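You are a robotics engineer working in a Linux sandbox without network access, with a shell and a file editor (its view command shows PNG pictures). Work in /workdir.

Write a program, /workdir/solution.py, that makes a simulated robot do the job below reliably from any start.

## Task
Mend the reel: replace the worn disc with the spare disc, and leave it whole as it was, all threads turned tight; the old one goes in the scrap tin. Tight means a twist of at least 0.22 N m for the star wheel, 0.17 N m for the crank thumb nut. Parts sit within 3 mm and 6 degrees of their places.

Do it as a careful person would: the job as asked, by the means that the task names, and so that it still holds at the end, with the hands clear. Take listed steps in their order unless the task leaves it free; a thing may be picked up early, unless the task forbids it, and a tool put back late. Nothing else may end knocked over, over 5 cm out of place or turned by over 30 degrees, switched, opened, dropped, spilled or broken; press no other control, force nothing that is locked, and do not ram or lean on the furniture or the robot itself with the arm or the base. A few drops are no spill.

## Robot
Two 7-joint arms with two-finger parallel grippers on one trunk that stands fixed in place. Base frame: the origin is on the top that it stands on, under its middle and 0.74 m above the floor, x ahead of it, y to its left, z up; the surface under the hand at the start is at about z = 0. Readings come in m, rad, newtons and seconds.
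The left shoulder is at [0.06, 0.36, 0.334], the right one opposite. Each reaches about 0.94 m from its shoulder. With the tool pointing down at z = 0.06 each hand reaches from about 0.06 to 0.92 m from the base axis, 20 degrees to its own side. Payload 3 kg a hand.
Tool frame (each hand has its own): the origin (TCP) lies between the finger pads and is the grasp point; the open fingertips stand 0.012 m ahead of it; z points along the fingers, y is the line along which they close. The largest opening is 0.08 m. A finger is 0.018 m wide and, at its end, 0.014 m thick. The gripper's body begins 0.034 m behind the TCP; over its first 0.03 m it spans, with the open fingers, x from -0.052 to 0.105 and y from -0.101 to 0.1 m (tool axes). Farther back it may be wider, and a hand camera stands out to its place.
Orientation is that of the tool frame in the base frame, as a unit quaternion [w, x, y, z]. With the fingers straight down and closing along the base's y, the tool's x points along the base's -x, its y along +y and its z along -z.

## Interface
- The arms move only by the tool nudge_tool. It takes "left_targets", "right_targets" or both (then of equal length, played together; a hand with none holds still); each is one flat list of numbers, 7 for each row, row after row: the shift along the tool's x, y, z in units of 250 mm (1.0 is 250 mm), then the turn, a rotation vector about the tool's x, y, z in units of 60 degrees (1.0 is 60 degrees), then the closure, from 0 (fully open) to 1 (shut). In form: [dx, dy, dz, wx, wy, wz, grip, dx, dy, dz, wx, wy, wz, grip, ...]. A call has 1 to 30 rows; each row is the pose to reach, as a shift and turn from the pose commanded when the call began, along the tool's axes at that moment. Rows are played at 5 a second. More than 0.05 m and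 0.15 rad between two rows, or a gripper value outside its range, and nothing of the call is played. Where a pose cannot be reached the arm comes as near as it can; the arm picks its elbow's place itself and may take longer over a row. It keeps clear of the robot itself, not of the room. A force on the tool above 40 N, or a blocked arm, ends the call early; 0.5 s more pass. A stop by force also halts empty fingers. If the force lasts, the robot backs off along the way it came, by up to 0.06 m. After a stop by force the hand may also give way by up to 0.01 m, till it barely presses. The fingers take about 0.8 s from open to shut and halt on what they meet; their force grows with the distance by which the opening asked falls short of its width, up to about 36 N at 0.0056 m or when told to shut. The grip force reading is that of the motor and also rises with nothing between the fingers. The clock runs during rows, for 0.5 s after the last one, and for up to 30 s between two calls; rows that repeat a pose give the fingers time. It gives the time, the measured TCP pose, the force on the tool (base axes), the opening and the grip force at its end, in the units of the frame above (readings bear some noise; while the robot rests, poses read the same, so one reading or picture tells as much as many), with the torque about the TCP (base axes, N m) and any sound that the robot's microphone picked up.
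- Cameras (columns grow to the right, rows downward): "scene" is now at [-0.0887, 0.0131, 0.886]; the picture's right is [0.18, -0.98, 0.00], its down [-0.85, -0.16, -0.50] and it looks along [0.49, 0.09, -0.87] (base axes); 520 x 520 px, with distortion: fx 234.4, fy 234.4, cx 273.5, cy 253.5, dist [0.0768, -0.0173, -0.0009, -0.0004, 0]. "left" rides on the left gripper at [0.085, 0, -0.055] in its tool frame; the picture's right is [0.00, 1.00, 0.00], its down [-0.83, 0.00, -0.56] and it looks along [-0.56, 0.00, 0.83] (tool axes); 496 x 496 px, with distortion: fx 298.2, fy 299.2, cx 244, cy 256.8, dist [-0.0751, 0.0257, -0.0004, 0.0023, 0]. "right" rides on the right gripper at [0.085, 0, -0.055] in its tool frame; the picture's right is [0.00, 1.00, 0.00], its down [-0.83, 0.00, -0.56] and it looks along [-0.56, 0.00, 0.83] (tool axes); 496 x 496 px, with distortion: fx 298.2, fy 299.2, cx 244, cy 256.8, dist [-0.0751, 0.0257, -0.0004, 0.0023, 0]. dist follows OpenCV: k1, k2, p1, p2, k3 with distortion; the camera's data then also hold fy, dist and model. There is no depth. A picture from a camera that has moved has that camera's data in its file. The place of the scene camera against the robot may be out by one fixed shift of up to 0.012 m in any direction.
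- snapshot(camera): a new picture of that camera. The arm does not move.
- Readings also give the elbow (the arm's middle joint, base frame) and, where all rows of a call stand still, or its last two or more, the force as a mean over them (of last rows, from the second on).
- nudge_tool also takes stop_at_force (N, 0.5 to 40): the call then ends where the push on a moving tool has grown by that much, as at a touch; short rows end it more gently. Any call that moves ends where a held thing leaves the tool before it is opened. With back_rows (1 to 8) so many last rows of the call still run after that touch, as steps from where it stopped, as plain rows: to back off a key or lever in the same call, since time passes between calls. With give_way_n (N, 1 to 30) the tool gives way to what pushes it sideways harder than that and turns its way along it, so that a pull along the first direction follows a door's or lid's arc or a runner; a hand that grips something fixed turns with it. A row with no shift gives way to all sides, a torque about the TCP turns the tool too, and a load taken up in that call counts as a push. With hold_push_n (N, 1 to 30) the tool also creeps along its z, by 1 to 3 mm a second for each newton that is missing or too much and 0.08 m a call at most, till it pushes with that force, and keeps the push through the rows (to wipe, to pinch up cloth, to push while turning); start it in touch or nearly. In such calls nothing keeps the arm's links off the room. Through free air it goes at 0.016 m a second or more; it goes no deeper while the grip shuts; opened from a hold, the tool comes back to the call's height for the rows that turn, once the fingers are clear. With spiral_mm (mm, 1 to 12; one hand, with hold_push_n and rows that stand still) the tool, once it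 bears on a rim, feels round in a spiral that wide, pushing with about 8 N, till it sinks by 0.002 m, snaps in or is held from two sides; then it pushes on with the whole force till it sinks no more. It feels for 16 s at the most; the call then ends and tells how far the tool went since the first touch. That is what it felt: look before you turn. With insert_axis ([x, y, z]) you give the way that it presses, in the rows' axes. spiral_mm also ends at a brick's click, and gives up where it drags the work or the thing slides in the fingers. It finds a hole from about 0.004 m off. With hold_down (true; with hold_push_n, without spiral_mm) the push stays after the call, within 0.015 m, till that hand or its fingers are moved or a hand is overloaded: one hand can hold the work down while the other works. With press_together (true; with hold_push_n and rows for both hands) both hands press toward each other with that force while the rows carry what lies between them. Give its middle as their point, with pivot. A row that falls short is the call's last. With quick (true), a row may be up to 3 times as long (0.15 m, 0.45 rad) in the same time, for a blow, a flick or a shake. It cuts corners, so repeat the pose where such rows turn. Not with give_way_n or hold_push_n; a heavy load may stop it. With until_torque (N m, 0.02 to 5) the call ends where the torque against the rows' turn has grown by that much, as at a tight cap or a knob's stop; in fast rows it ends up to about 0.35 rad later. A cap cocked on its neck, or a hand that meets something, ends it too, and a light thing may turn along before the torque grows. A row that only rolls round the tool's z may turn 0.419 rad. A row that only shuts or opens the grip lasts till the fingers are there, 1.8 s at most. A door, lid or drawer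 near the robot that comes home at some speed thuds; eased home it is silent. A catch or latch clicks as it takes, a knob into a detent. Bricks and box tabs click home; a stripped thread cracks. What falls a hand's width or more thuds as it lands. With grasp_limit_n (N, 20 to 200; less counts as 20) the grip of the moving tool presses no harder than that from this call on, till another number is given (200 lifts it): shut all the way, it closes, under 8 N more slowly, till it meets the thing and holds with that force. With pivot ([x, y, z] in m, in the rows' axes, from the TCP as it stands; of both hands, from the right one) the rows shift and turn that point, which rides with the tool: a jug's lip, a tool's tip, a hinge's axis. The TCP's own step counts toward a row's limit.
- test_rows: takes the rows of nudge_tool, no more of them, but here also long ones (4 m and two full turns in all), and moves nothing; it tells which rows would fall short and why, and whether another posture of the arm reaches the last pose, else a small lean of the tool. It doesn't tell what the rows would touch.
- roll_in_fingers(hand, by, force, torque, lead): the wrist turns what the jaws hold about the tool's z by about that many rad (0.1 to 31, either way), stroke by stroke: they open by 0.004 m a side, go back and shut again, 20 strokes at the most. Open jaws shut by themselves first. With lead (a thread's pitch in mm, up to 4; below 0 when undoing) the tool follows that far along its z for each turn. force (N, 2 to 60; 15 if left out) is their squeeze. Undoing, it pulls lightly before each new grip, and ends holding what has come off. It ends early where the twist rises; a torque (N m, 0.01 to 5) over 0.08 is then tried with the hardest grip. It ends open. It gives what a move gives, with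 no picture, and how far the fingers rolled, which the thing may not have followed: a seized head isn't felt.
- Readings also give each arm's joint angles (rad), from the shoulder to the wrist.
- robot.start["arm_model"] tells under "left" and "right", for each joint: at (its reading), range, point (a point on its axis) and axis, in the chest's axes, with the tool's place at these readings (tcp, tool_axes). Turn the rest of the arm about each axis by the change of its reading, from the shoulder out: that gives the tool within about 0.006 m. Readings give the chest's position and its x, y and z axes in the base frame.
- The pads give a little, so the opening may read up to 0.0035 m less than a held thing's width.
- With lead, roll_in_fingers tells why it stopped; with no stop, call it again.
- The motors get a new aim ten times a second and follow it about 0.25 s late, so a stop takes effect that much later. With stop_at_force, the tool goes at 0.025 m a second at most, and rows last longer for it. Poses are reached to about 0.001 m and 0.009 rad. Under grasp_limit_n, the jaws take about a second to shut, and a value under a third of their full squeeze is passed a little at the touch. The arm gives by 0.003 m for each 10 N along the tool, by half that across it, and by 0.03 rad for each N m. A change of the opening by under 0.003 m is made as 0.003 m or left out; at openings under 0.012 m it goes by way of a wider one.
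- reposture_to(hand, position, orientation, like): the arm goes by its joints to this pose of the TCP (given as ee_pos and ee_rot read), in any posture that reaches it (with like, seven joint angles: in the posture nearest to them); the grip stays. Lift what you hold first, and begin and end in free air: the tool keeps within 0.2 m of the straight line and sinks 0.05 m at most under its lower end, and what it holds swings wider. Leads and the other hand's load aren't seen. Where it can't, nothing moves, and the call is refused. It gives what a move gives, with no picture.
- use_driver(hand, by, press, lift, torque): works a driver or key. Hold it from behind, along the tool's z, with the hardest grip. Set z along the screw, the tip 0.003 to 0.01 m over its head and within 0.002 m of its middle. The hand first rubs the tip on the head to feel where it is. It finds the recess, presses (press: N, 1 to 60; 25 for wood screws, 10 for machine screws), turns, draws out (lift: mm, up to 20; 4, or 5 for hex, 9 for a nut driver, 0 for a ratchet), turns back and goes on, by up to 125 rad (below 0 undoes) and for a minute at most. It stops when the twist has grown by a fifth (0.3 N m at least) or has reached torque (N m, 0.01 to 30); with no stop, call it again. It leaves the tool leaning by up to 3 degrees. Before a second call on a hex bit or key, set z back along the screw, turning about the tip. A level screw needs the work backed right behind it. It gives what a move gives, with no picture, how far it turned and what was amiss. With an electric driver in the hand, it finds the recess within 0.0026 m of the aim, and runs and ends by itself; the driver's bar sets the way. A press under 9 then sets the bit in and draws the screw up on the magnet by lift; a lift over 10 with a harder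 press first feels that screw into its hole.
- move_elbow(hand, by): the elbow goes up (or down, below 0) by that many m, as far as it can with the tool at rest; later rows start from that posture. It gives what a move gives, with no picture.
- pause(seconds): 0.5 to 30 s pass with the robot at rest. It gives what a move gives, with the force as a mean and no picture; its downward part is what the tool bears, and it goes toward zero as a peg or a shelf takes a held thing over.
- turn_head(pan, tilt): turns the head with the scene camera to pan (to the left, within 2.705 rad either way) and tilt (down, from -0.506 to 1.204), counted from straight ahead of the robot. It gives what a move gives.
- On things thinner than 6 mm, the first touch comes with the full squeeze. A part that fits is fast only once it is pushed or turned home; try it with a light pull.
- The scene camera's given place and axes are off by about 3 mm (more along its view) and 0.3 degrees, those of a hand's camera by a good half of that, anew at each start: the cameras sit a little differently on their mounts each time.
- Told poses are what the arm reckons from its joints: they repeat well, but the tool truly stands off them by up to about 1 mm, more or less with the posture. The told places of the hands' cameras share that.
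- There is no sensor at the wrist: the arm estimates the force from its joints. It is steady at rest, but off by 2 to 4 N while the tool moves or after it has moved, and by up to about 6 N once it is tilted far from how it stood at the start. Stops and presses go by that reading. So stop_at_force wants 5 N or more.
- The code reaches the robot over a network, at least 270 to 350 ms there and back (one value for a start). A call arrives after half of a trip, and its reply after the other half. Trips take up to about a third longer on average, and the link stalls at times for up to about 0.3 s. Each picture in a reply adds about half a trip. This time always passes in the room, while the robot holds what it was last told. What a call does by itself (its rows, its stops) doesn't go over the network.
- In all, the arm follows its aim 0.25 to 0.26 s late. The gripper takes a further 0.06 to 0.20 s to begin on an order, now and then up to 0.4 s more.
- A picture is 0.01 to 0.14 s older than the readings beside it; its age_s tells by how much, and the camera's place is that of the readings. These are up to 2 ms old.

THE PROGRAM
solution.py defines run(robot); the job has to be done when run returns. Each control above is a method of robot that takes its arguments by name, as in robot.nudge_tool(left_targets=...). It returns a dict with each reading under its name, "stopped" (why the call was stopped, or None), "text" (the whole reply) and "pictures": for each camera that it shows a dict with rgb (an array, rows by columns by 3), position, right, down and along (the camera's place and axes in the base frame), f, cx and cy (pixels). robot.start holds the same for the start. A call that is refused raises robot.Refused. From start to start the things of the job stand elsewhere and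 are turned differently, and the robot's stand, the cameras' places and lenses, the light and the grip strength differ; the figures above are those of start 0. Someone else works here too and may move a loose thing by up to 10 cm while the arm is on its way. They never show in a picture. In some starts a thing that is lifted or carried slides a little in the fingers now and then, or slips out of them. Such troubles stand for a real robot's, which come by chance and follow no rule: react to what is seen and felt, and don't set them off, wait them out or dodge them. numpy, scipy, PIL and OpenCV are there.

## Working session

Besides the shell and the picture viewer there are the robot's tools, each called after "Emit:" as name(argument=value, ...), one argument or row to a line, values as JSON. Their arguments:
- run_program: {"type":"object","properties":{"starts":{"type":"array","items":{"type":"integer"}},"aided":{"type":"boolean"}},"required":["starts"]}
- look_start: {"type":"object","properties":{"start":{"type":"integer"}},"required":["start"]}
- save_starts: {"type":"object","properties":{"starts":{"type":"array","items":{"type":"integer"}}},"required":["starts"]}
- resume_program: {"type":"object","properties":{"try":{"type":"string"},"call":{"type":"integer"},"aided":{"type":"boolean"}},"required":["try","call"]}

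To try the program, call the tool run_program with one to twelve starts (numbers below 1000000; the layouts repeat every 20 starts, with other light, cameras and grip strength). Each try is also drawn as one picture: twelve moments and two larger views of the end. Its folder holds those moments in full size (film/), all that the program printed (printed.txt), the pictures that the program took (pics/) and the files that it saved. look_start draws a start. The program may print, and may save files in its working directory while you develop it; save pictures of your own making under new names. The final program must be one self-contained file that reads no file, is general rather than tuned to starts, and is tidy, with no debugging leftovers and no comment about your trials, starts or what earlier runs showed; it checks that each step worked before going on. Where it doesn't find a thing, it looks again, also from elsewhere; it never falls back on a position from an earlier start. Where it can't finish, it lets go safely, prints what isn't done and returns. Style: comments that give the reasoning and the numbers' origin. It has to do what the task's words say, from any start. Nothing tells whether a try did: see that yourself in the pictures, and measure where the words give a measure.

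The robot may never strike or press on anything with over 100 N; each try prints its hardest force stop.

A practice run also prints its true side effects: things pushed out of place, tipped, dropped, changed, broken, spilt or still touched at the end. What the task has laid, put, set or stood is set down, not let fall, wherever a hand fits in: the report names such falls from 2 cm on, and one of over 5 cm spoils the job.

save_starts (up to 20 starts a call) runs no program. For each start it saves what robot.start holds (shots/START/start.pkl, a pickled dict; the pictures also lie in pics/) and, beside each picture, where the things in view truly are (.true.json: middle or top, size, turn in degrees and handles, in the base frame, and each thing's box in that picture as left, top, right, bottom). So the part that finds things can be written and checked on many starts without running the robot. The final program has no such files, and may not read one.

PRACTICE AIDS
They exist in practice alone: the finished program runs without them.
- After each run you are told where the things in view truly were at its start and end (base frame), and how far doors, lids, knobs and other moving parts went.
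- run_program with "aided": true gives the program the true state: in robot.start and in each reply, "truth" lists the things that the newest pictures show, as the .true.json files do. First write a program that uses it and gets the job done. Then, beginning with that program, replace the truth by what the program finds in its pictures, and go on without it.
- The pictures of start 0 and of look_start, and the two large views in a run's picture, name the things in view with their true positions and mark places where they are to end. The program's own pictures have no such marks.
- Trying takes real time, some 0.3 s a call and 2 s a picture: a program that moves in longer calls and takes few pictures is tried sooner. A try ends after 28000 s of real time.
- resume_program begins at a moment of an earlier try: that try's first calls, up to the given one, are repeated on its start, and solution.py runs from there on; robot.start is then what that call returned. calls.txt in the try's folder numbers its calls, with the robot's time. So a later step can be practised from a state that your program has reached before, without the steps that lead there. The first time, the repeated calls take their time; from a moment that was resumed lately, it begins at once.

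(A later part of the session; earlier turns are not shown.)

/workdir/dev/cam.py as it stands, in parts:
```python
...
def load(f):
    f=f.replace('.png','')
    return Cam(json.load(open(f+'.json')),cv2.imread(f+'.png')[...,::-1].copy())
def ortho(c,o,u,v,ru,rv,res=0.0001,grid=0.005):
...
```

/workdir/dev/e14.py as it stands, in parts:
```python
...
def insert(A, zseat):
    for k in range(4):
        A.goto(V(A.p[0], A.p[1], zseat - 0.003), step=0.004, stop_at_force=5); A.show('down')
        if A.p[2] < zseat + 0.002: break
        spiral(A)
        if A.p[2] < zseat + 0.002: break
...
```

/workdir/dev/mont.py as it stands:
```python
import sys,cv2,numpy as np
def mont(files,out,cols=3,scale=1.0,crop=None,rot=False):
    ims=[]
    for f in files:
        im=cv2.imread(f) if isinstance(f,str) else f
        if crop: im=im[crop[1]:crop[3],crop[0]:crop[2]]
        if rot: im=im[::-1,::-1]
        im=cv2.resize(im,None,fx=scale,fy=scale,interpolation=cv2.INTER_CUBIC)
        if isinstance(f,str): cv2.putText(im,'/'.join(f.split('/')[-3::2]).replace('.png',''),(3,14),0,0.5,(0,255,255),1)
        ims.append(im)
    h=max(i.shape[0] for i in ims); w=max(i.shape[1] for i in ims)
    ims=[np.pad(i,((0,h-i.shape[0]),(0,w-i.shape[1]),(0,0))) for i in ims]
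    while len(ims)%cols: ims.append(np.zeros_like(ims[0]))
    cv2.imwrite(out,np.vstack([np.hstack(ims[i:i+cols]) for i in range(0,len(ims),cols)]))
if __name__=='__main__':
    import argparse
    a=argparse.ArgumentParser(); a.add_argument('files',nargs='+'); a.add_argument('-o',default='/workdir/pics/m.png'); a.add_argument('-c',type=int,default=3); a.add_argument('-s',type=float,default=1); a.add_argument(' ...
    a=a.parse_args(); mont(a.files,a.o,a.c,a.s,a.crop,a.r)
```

View /workdir/pics/m.png

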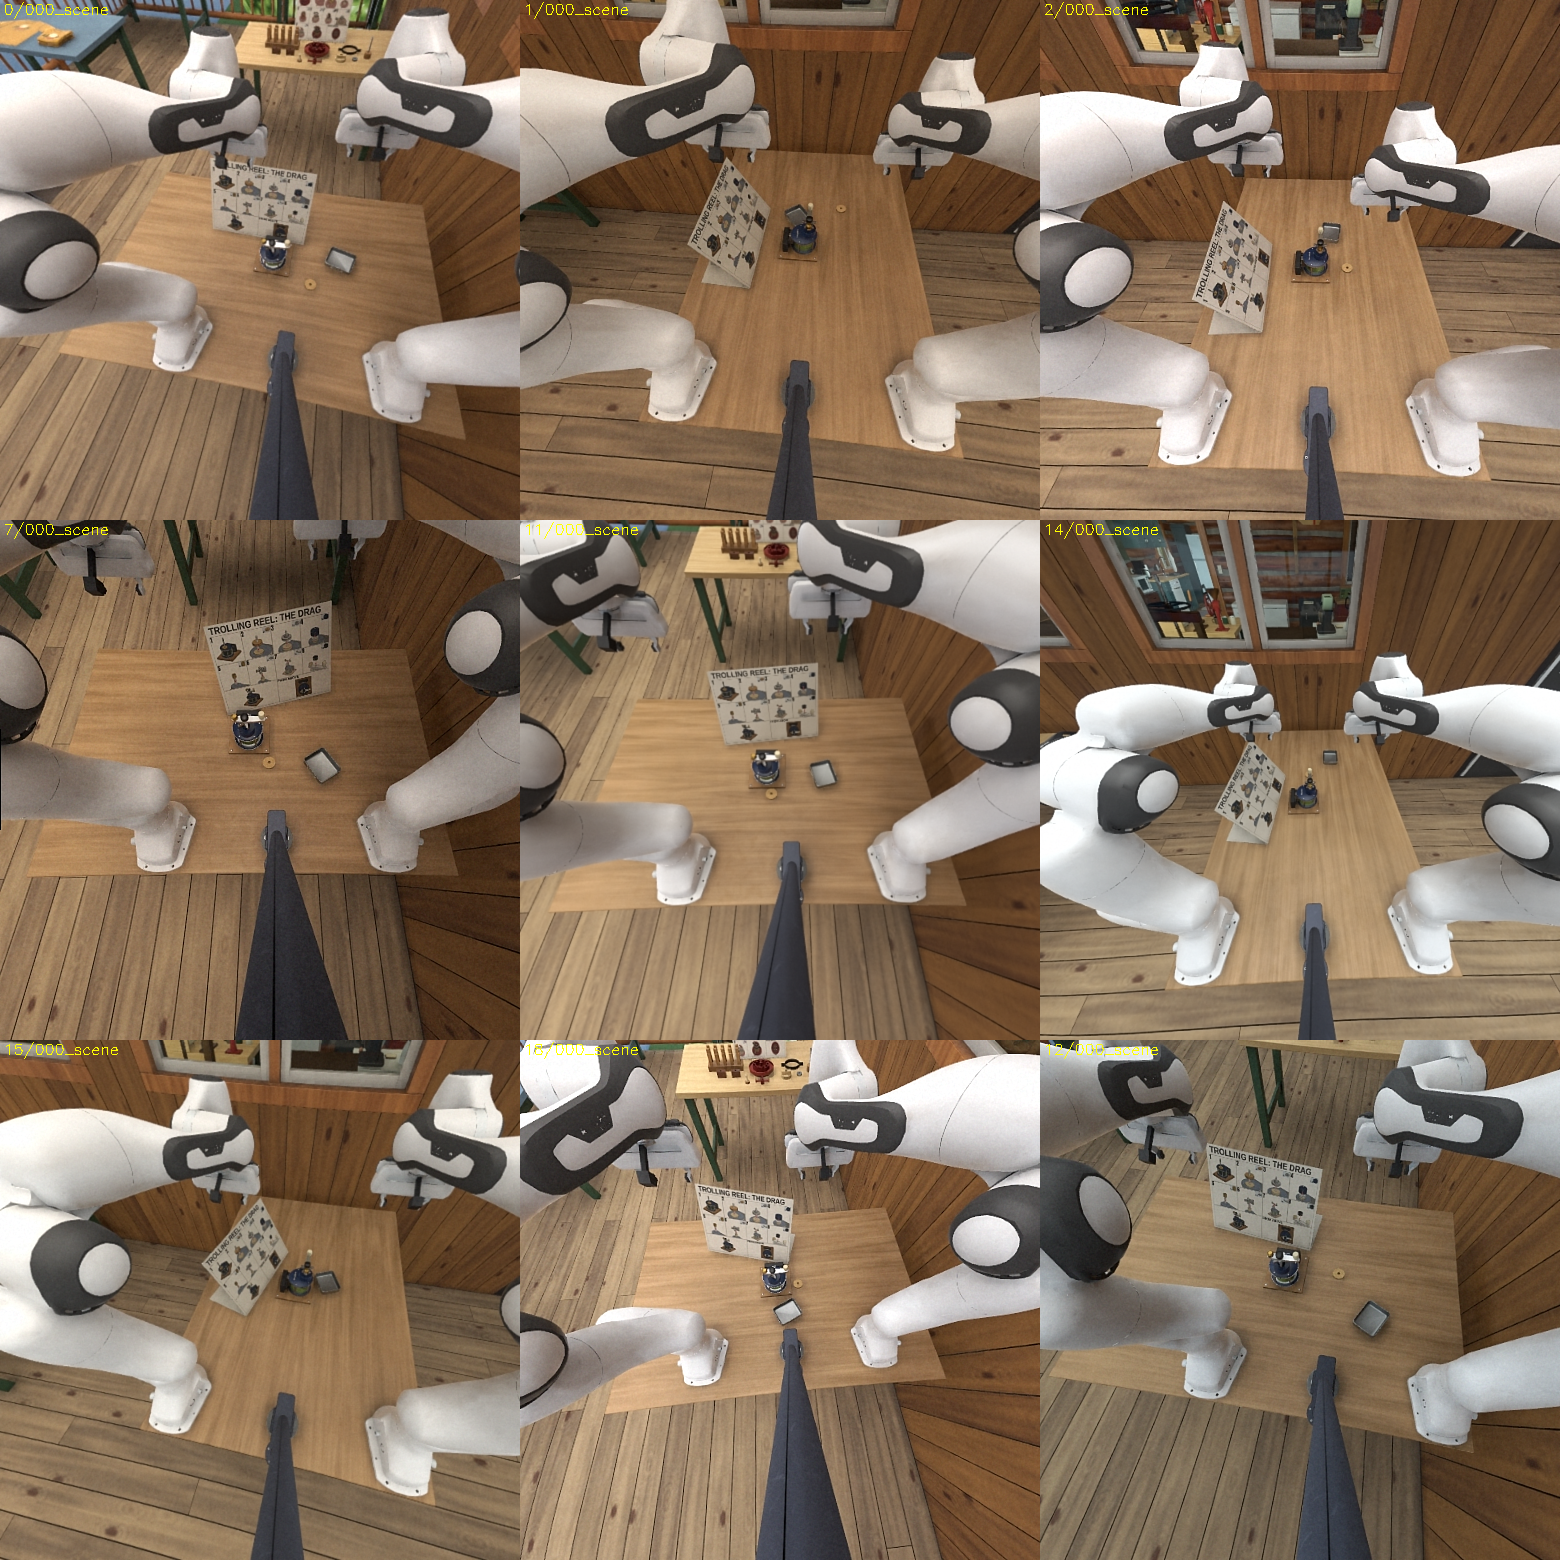

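View /workdir/pics/m2.png

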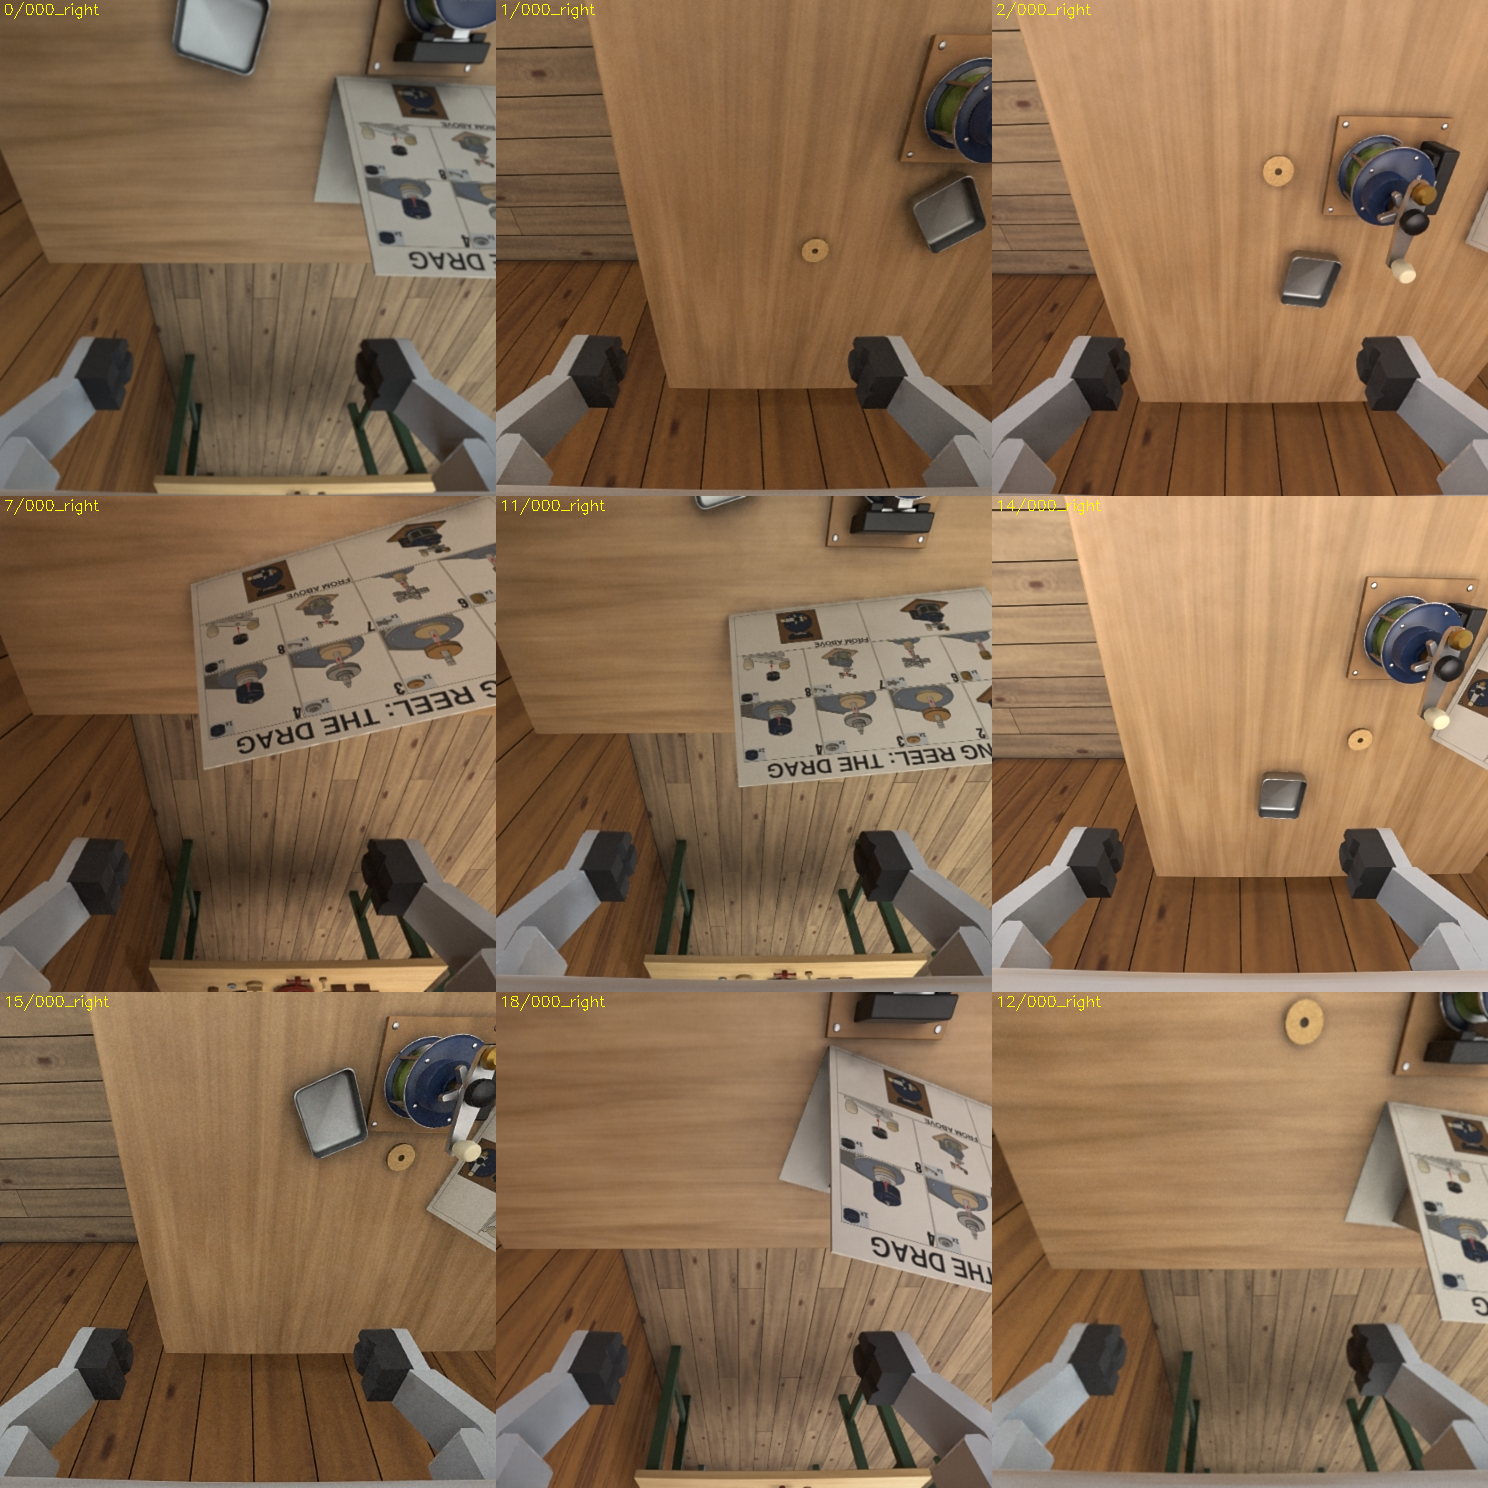

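```bash
cd /workdir; python3 dev/mont.py runs/006_start0/pics/{060,062,070,074,077,084,091,096,098}_right.png runs/008_start0/pics/{199,202}_right.png runs/009_start0/pics/{203,210,216,222,225}_right.png -c 4 -o pics/m.png -s 0.9; ls runs/01[1-9]_start0/pics runs/020_start0/pics | grep -v json | tr '\n' ' '
```

```text
runs/011_start0/pics: 262_right.png 269_right.png 273_right.png 278_right.png 281_right.png 287_right.png 289_right.png 293_right.png 301_right.png 304_right.png 310_right.png  runs/012_start0/pics: 291_right.png 294_right.png 296_right.png 298_right.png 300_right.png 303_right.png 305_right.png 307_right.png 309_right.png 311_right.png 313_right.png 315_right.png 317_right.png 319_right.png  runs/013_start0/pics: 204_right.png 211_right.png 213_right.png 216_right.png 224_right.png 231_right.png 239_right.png 245_right.png  runs/014_start0/pics: 246_right.png 250_right.png 258_right.png 266_right.png 273_right.png 281_right.png 288_right.png 296_right.png 302_right.png 306_right.png 310_right.png 315_right.png 319_right.png 323_right.png 327_right.png 331_right.png 335_right.png  runs/015_start0/pics: 321_right.png 328_right.png 330_right.png 337_right.png 339_right.png 349_right.png 351_right.png 356_right.png 360_right.png 374_right.png 376_right.png 392_right.png 396_right.png 412_right.png 416_right.png  runs/016_start0/pics: 322_right.png 328_right.png 333_right.png 335_right.png 339_right.png 345_right.png 347_right.png 351_right.png 356_right.png 364_right.png 372_right.png 375_right.png  runs/017_start0/pics: 085_right.png 092_right.png 100_right.png 110_right.png 117_right.png 129_right.png 139_right.png 145_right.png 158_right.png 160_right.png  runs/018_start0/pics: 162_right.png 165_right.png 167_right.png 172_right.png 183_right.png 194_right.png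 205_right.png 216_right.png 228_right.png 232_right.png 237_right.png 241_right.png 245_right.png 250_right.png 254_right.png 258_right.png 263_right.png 267_right.png 271_right.png 276_right.png 280_right.png 284_right.png 289_right.png 294_right.png 298_right.png 302_right.png 306_right.png 310_right.png  runs/019_start0/pics: 160_right.png 164_right.png 166_right.png 169_right.png 172_right.png 175_right.png 179_right.png 182_right.png 185_right.png 188_right.png 192_right.png 195_right.png 198_right.png 201_right.png 205_right.png 208_right.png 211_right.png 215_right.png 218_right.png 221_right.png 225_right.png 228_right.png 231_right.png 235_right.png 238_right.png 241_right.png 245_right.png 248_right.png 251_right.png 254_right.png  runs/020_start0/pics: 256_right.png 265_right.png 270_right.png 279_right.png 284_right.png 289_right.png 294_right.png 301_right.png 304_right.png 307_right.png 310_right.png 313_right.png 316_right.png 319_right.png 322_right.png 325_right.png 328_right.png 331_right.png 335_right.png 341_right.png 344_right.png 347_right.png 350_right.png 353_right.png 356_right.png 359_right.png 363_right.png 366_right.png 369_right.png 372_right.png 375_right.png 
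```

View /workdir/pics/m.png

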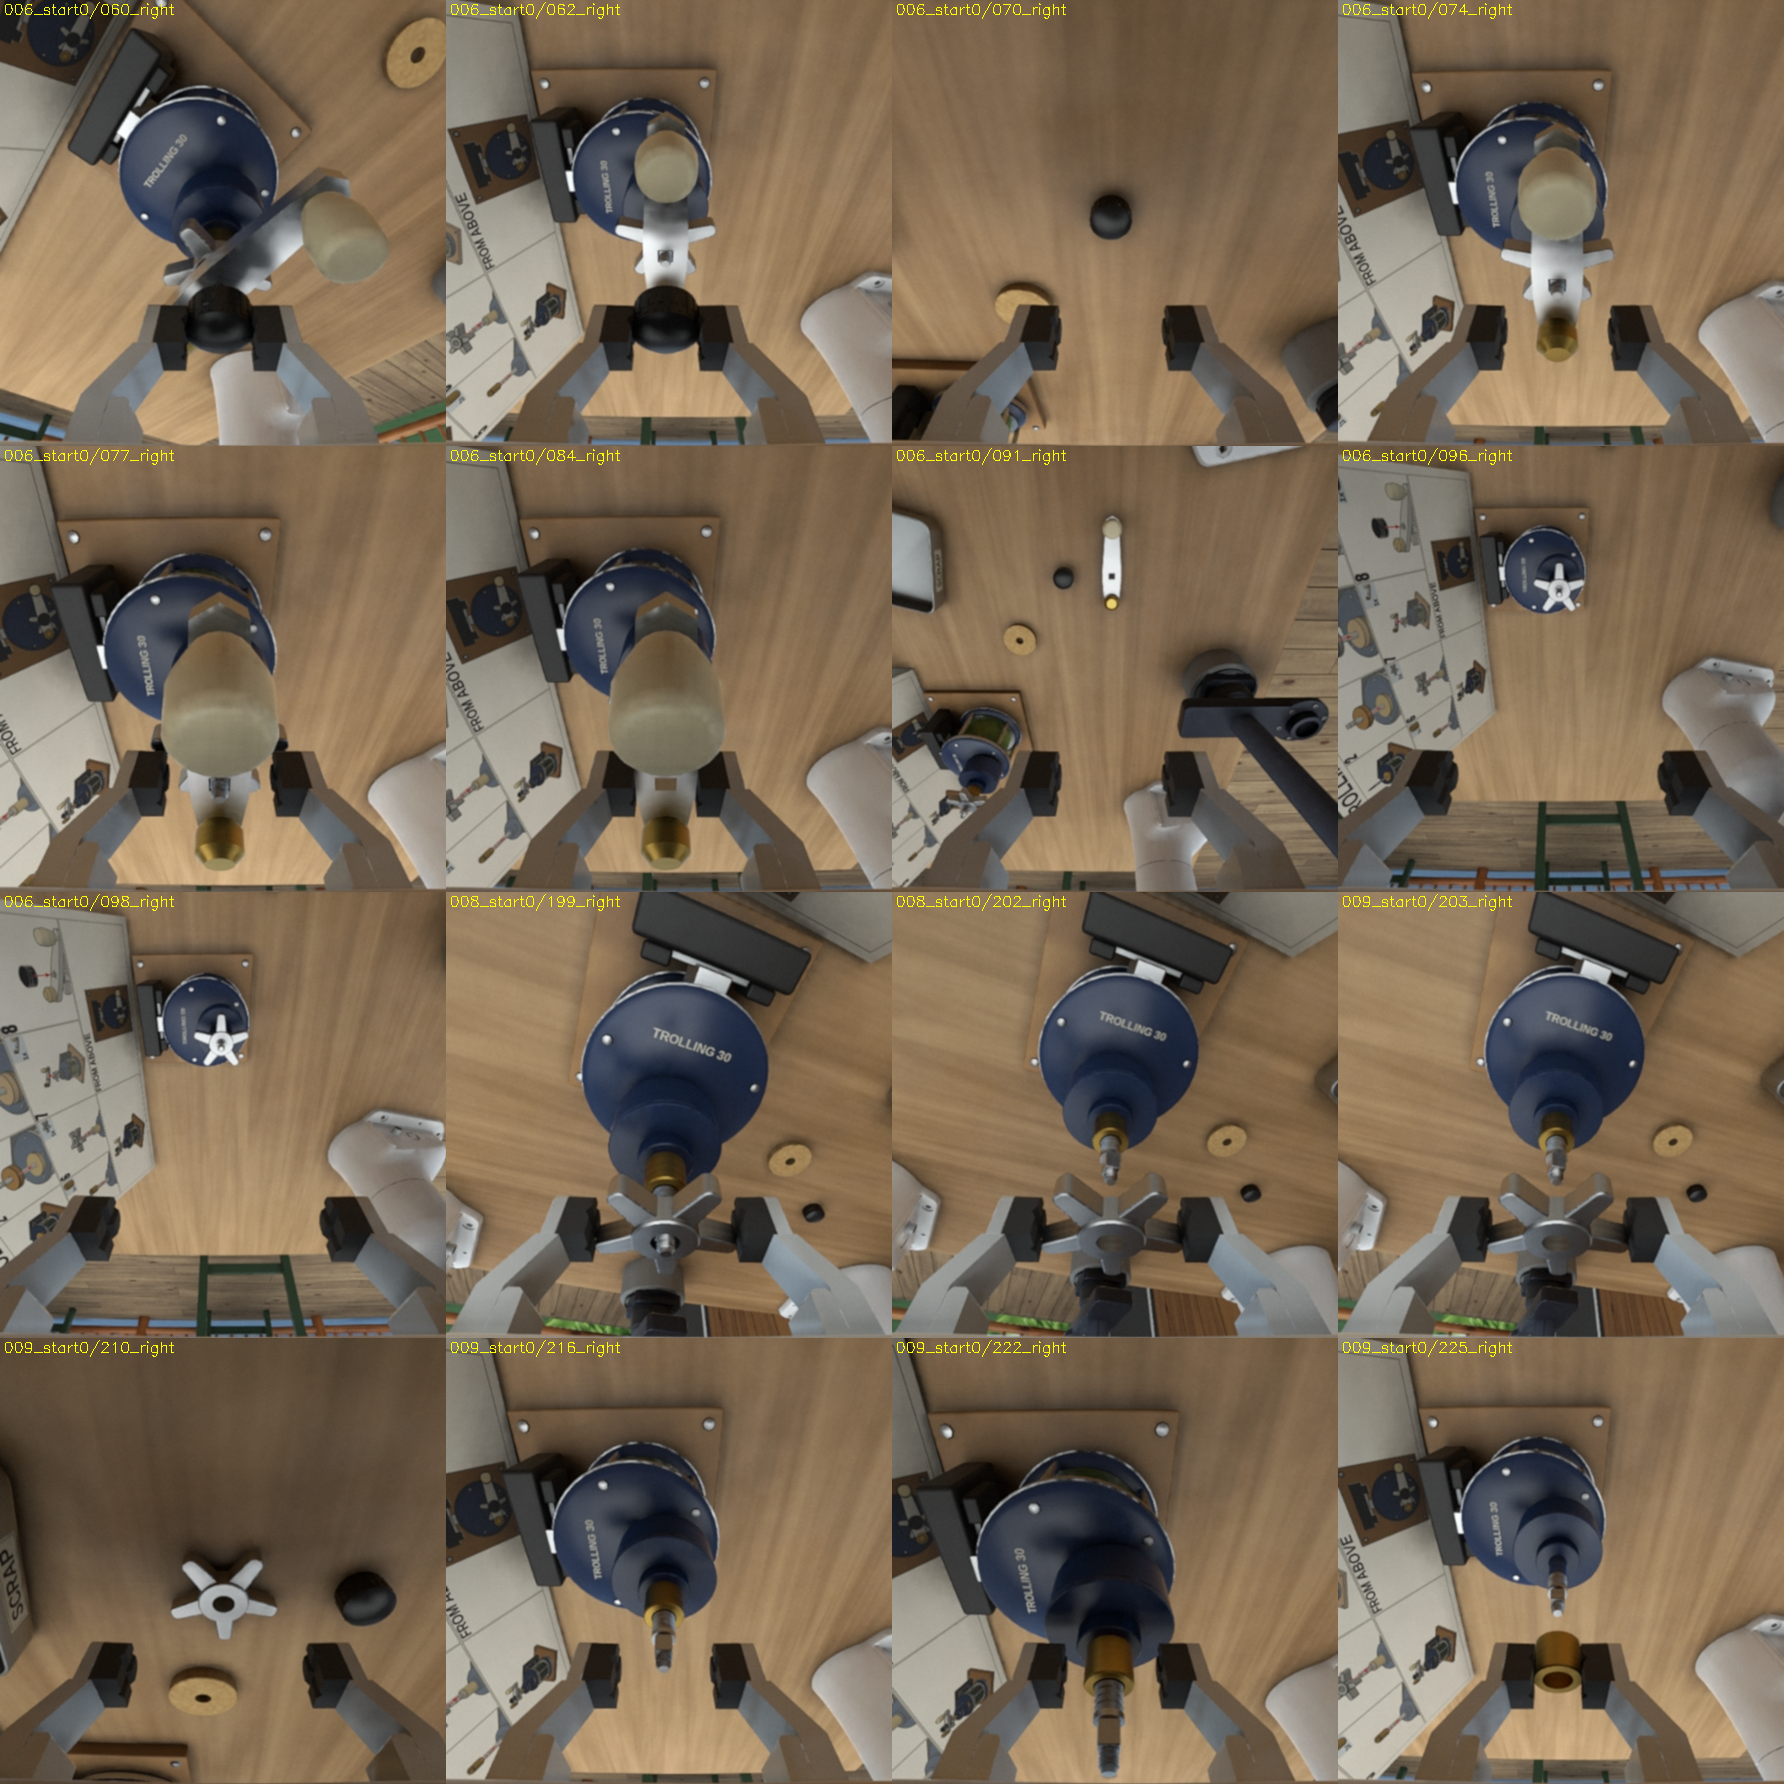

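```bash
cd /workdir; python3 dev/mont.py runs/011_start0/pics/{262,269,273,278,281,287,289,293,301,304,310}_right.png runs/015_start0/pics/{321,330,337,339,349,351,356,360,374}_right.png -c 5 -o pics/m.png -s 0.75
```

```text
(no output)
```

View /workdir/pics/m.png

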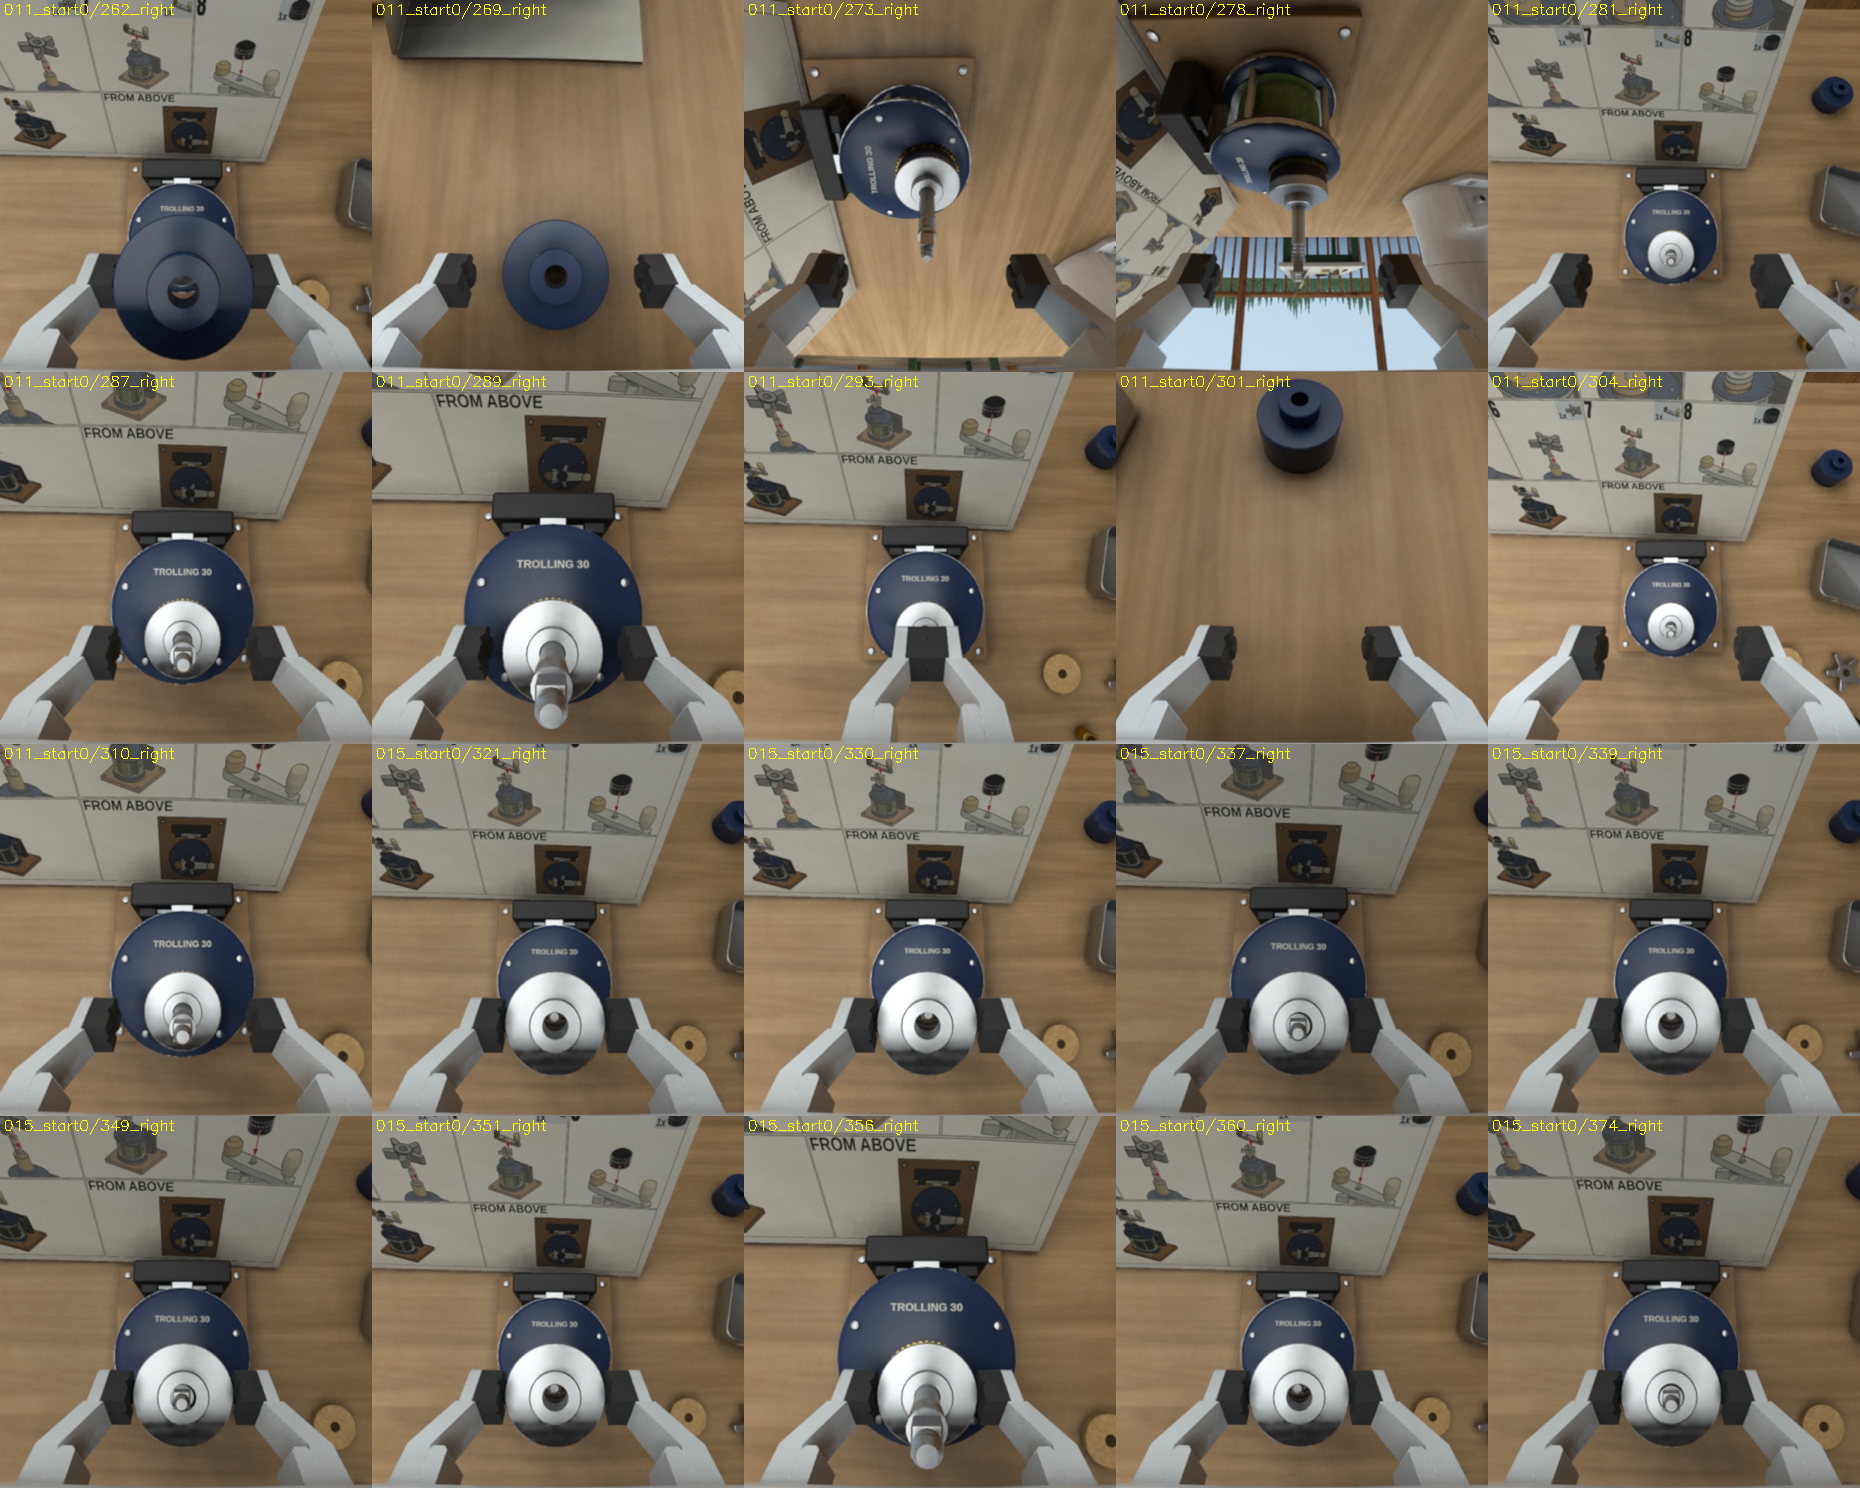

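```bash
cd /workdir; df -h . | tail -1; cat > /tmp/w.py <<'E'
import sys; sys.path.insert(0,'dev')
from cam import *
from mont import mont
ims=[]
for s in (7,12,18,1,14,15):
    c=load(f'shots/{s}/pics/000_scene')
    ims.append(ortho(c,(0,0,0),(0,-1,0),(1,0,0),(-0.9,0.9),(-0.3,1.4),res=0.003,grid=0.1))
mont(ims,'pics/m.png',3)
E
python3 /tmp/w.py
```

```text
/dev/vda        252G  1.6G   80G   2% /
```

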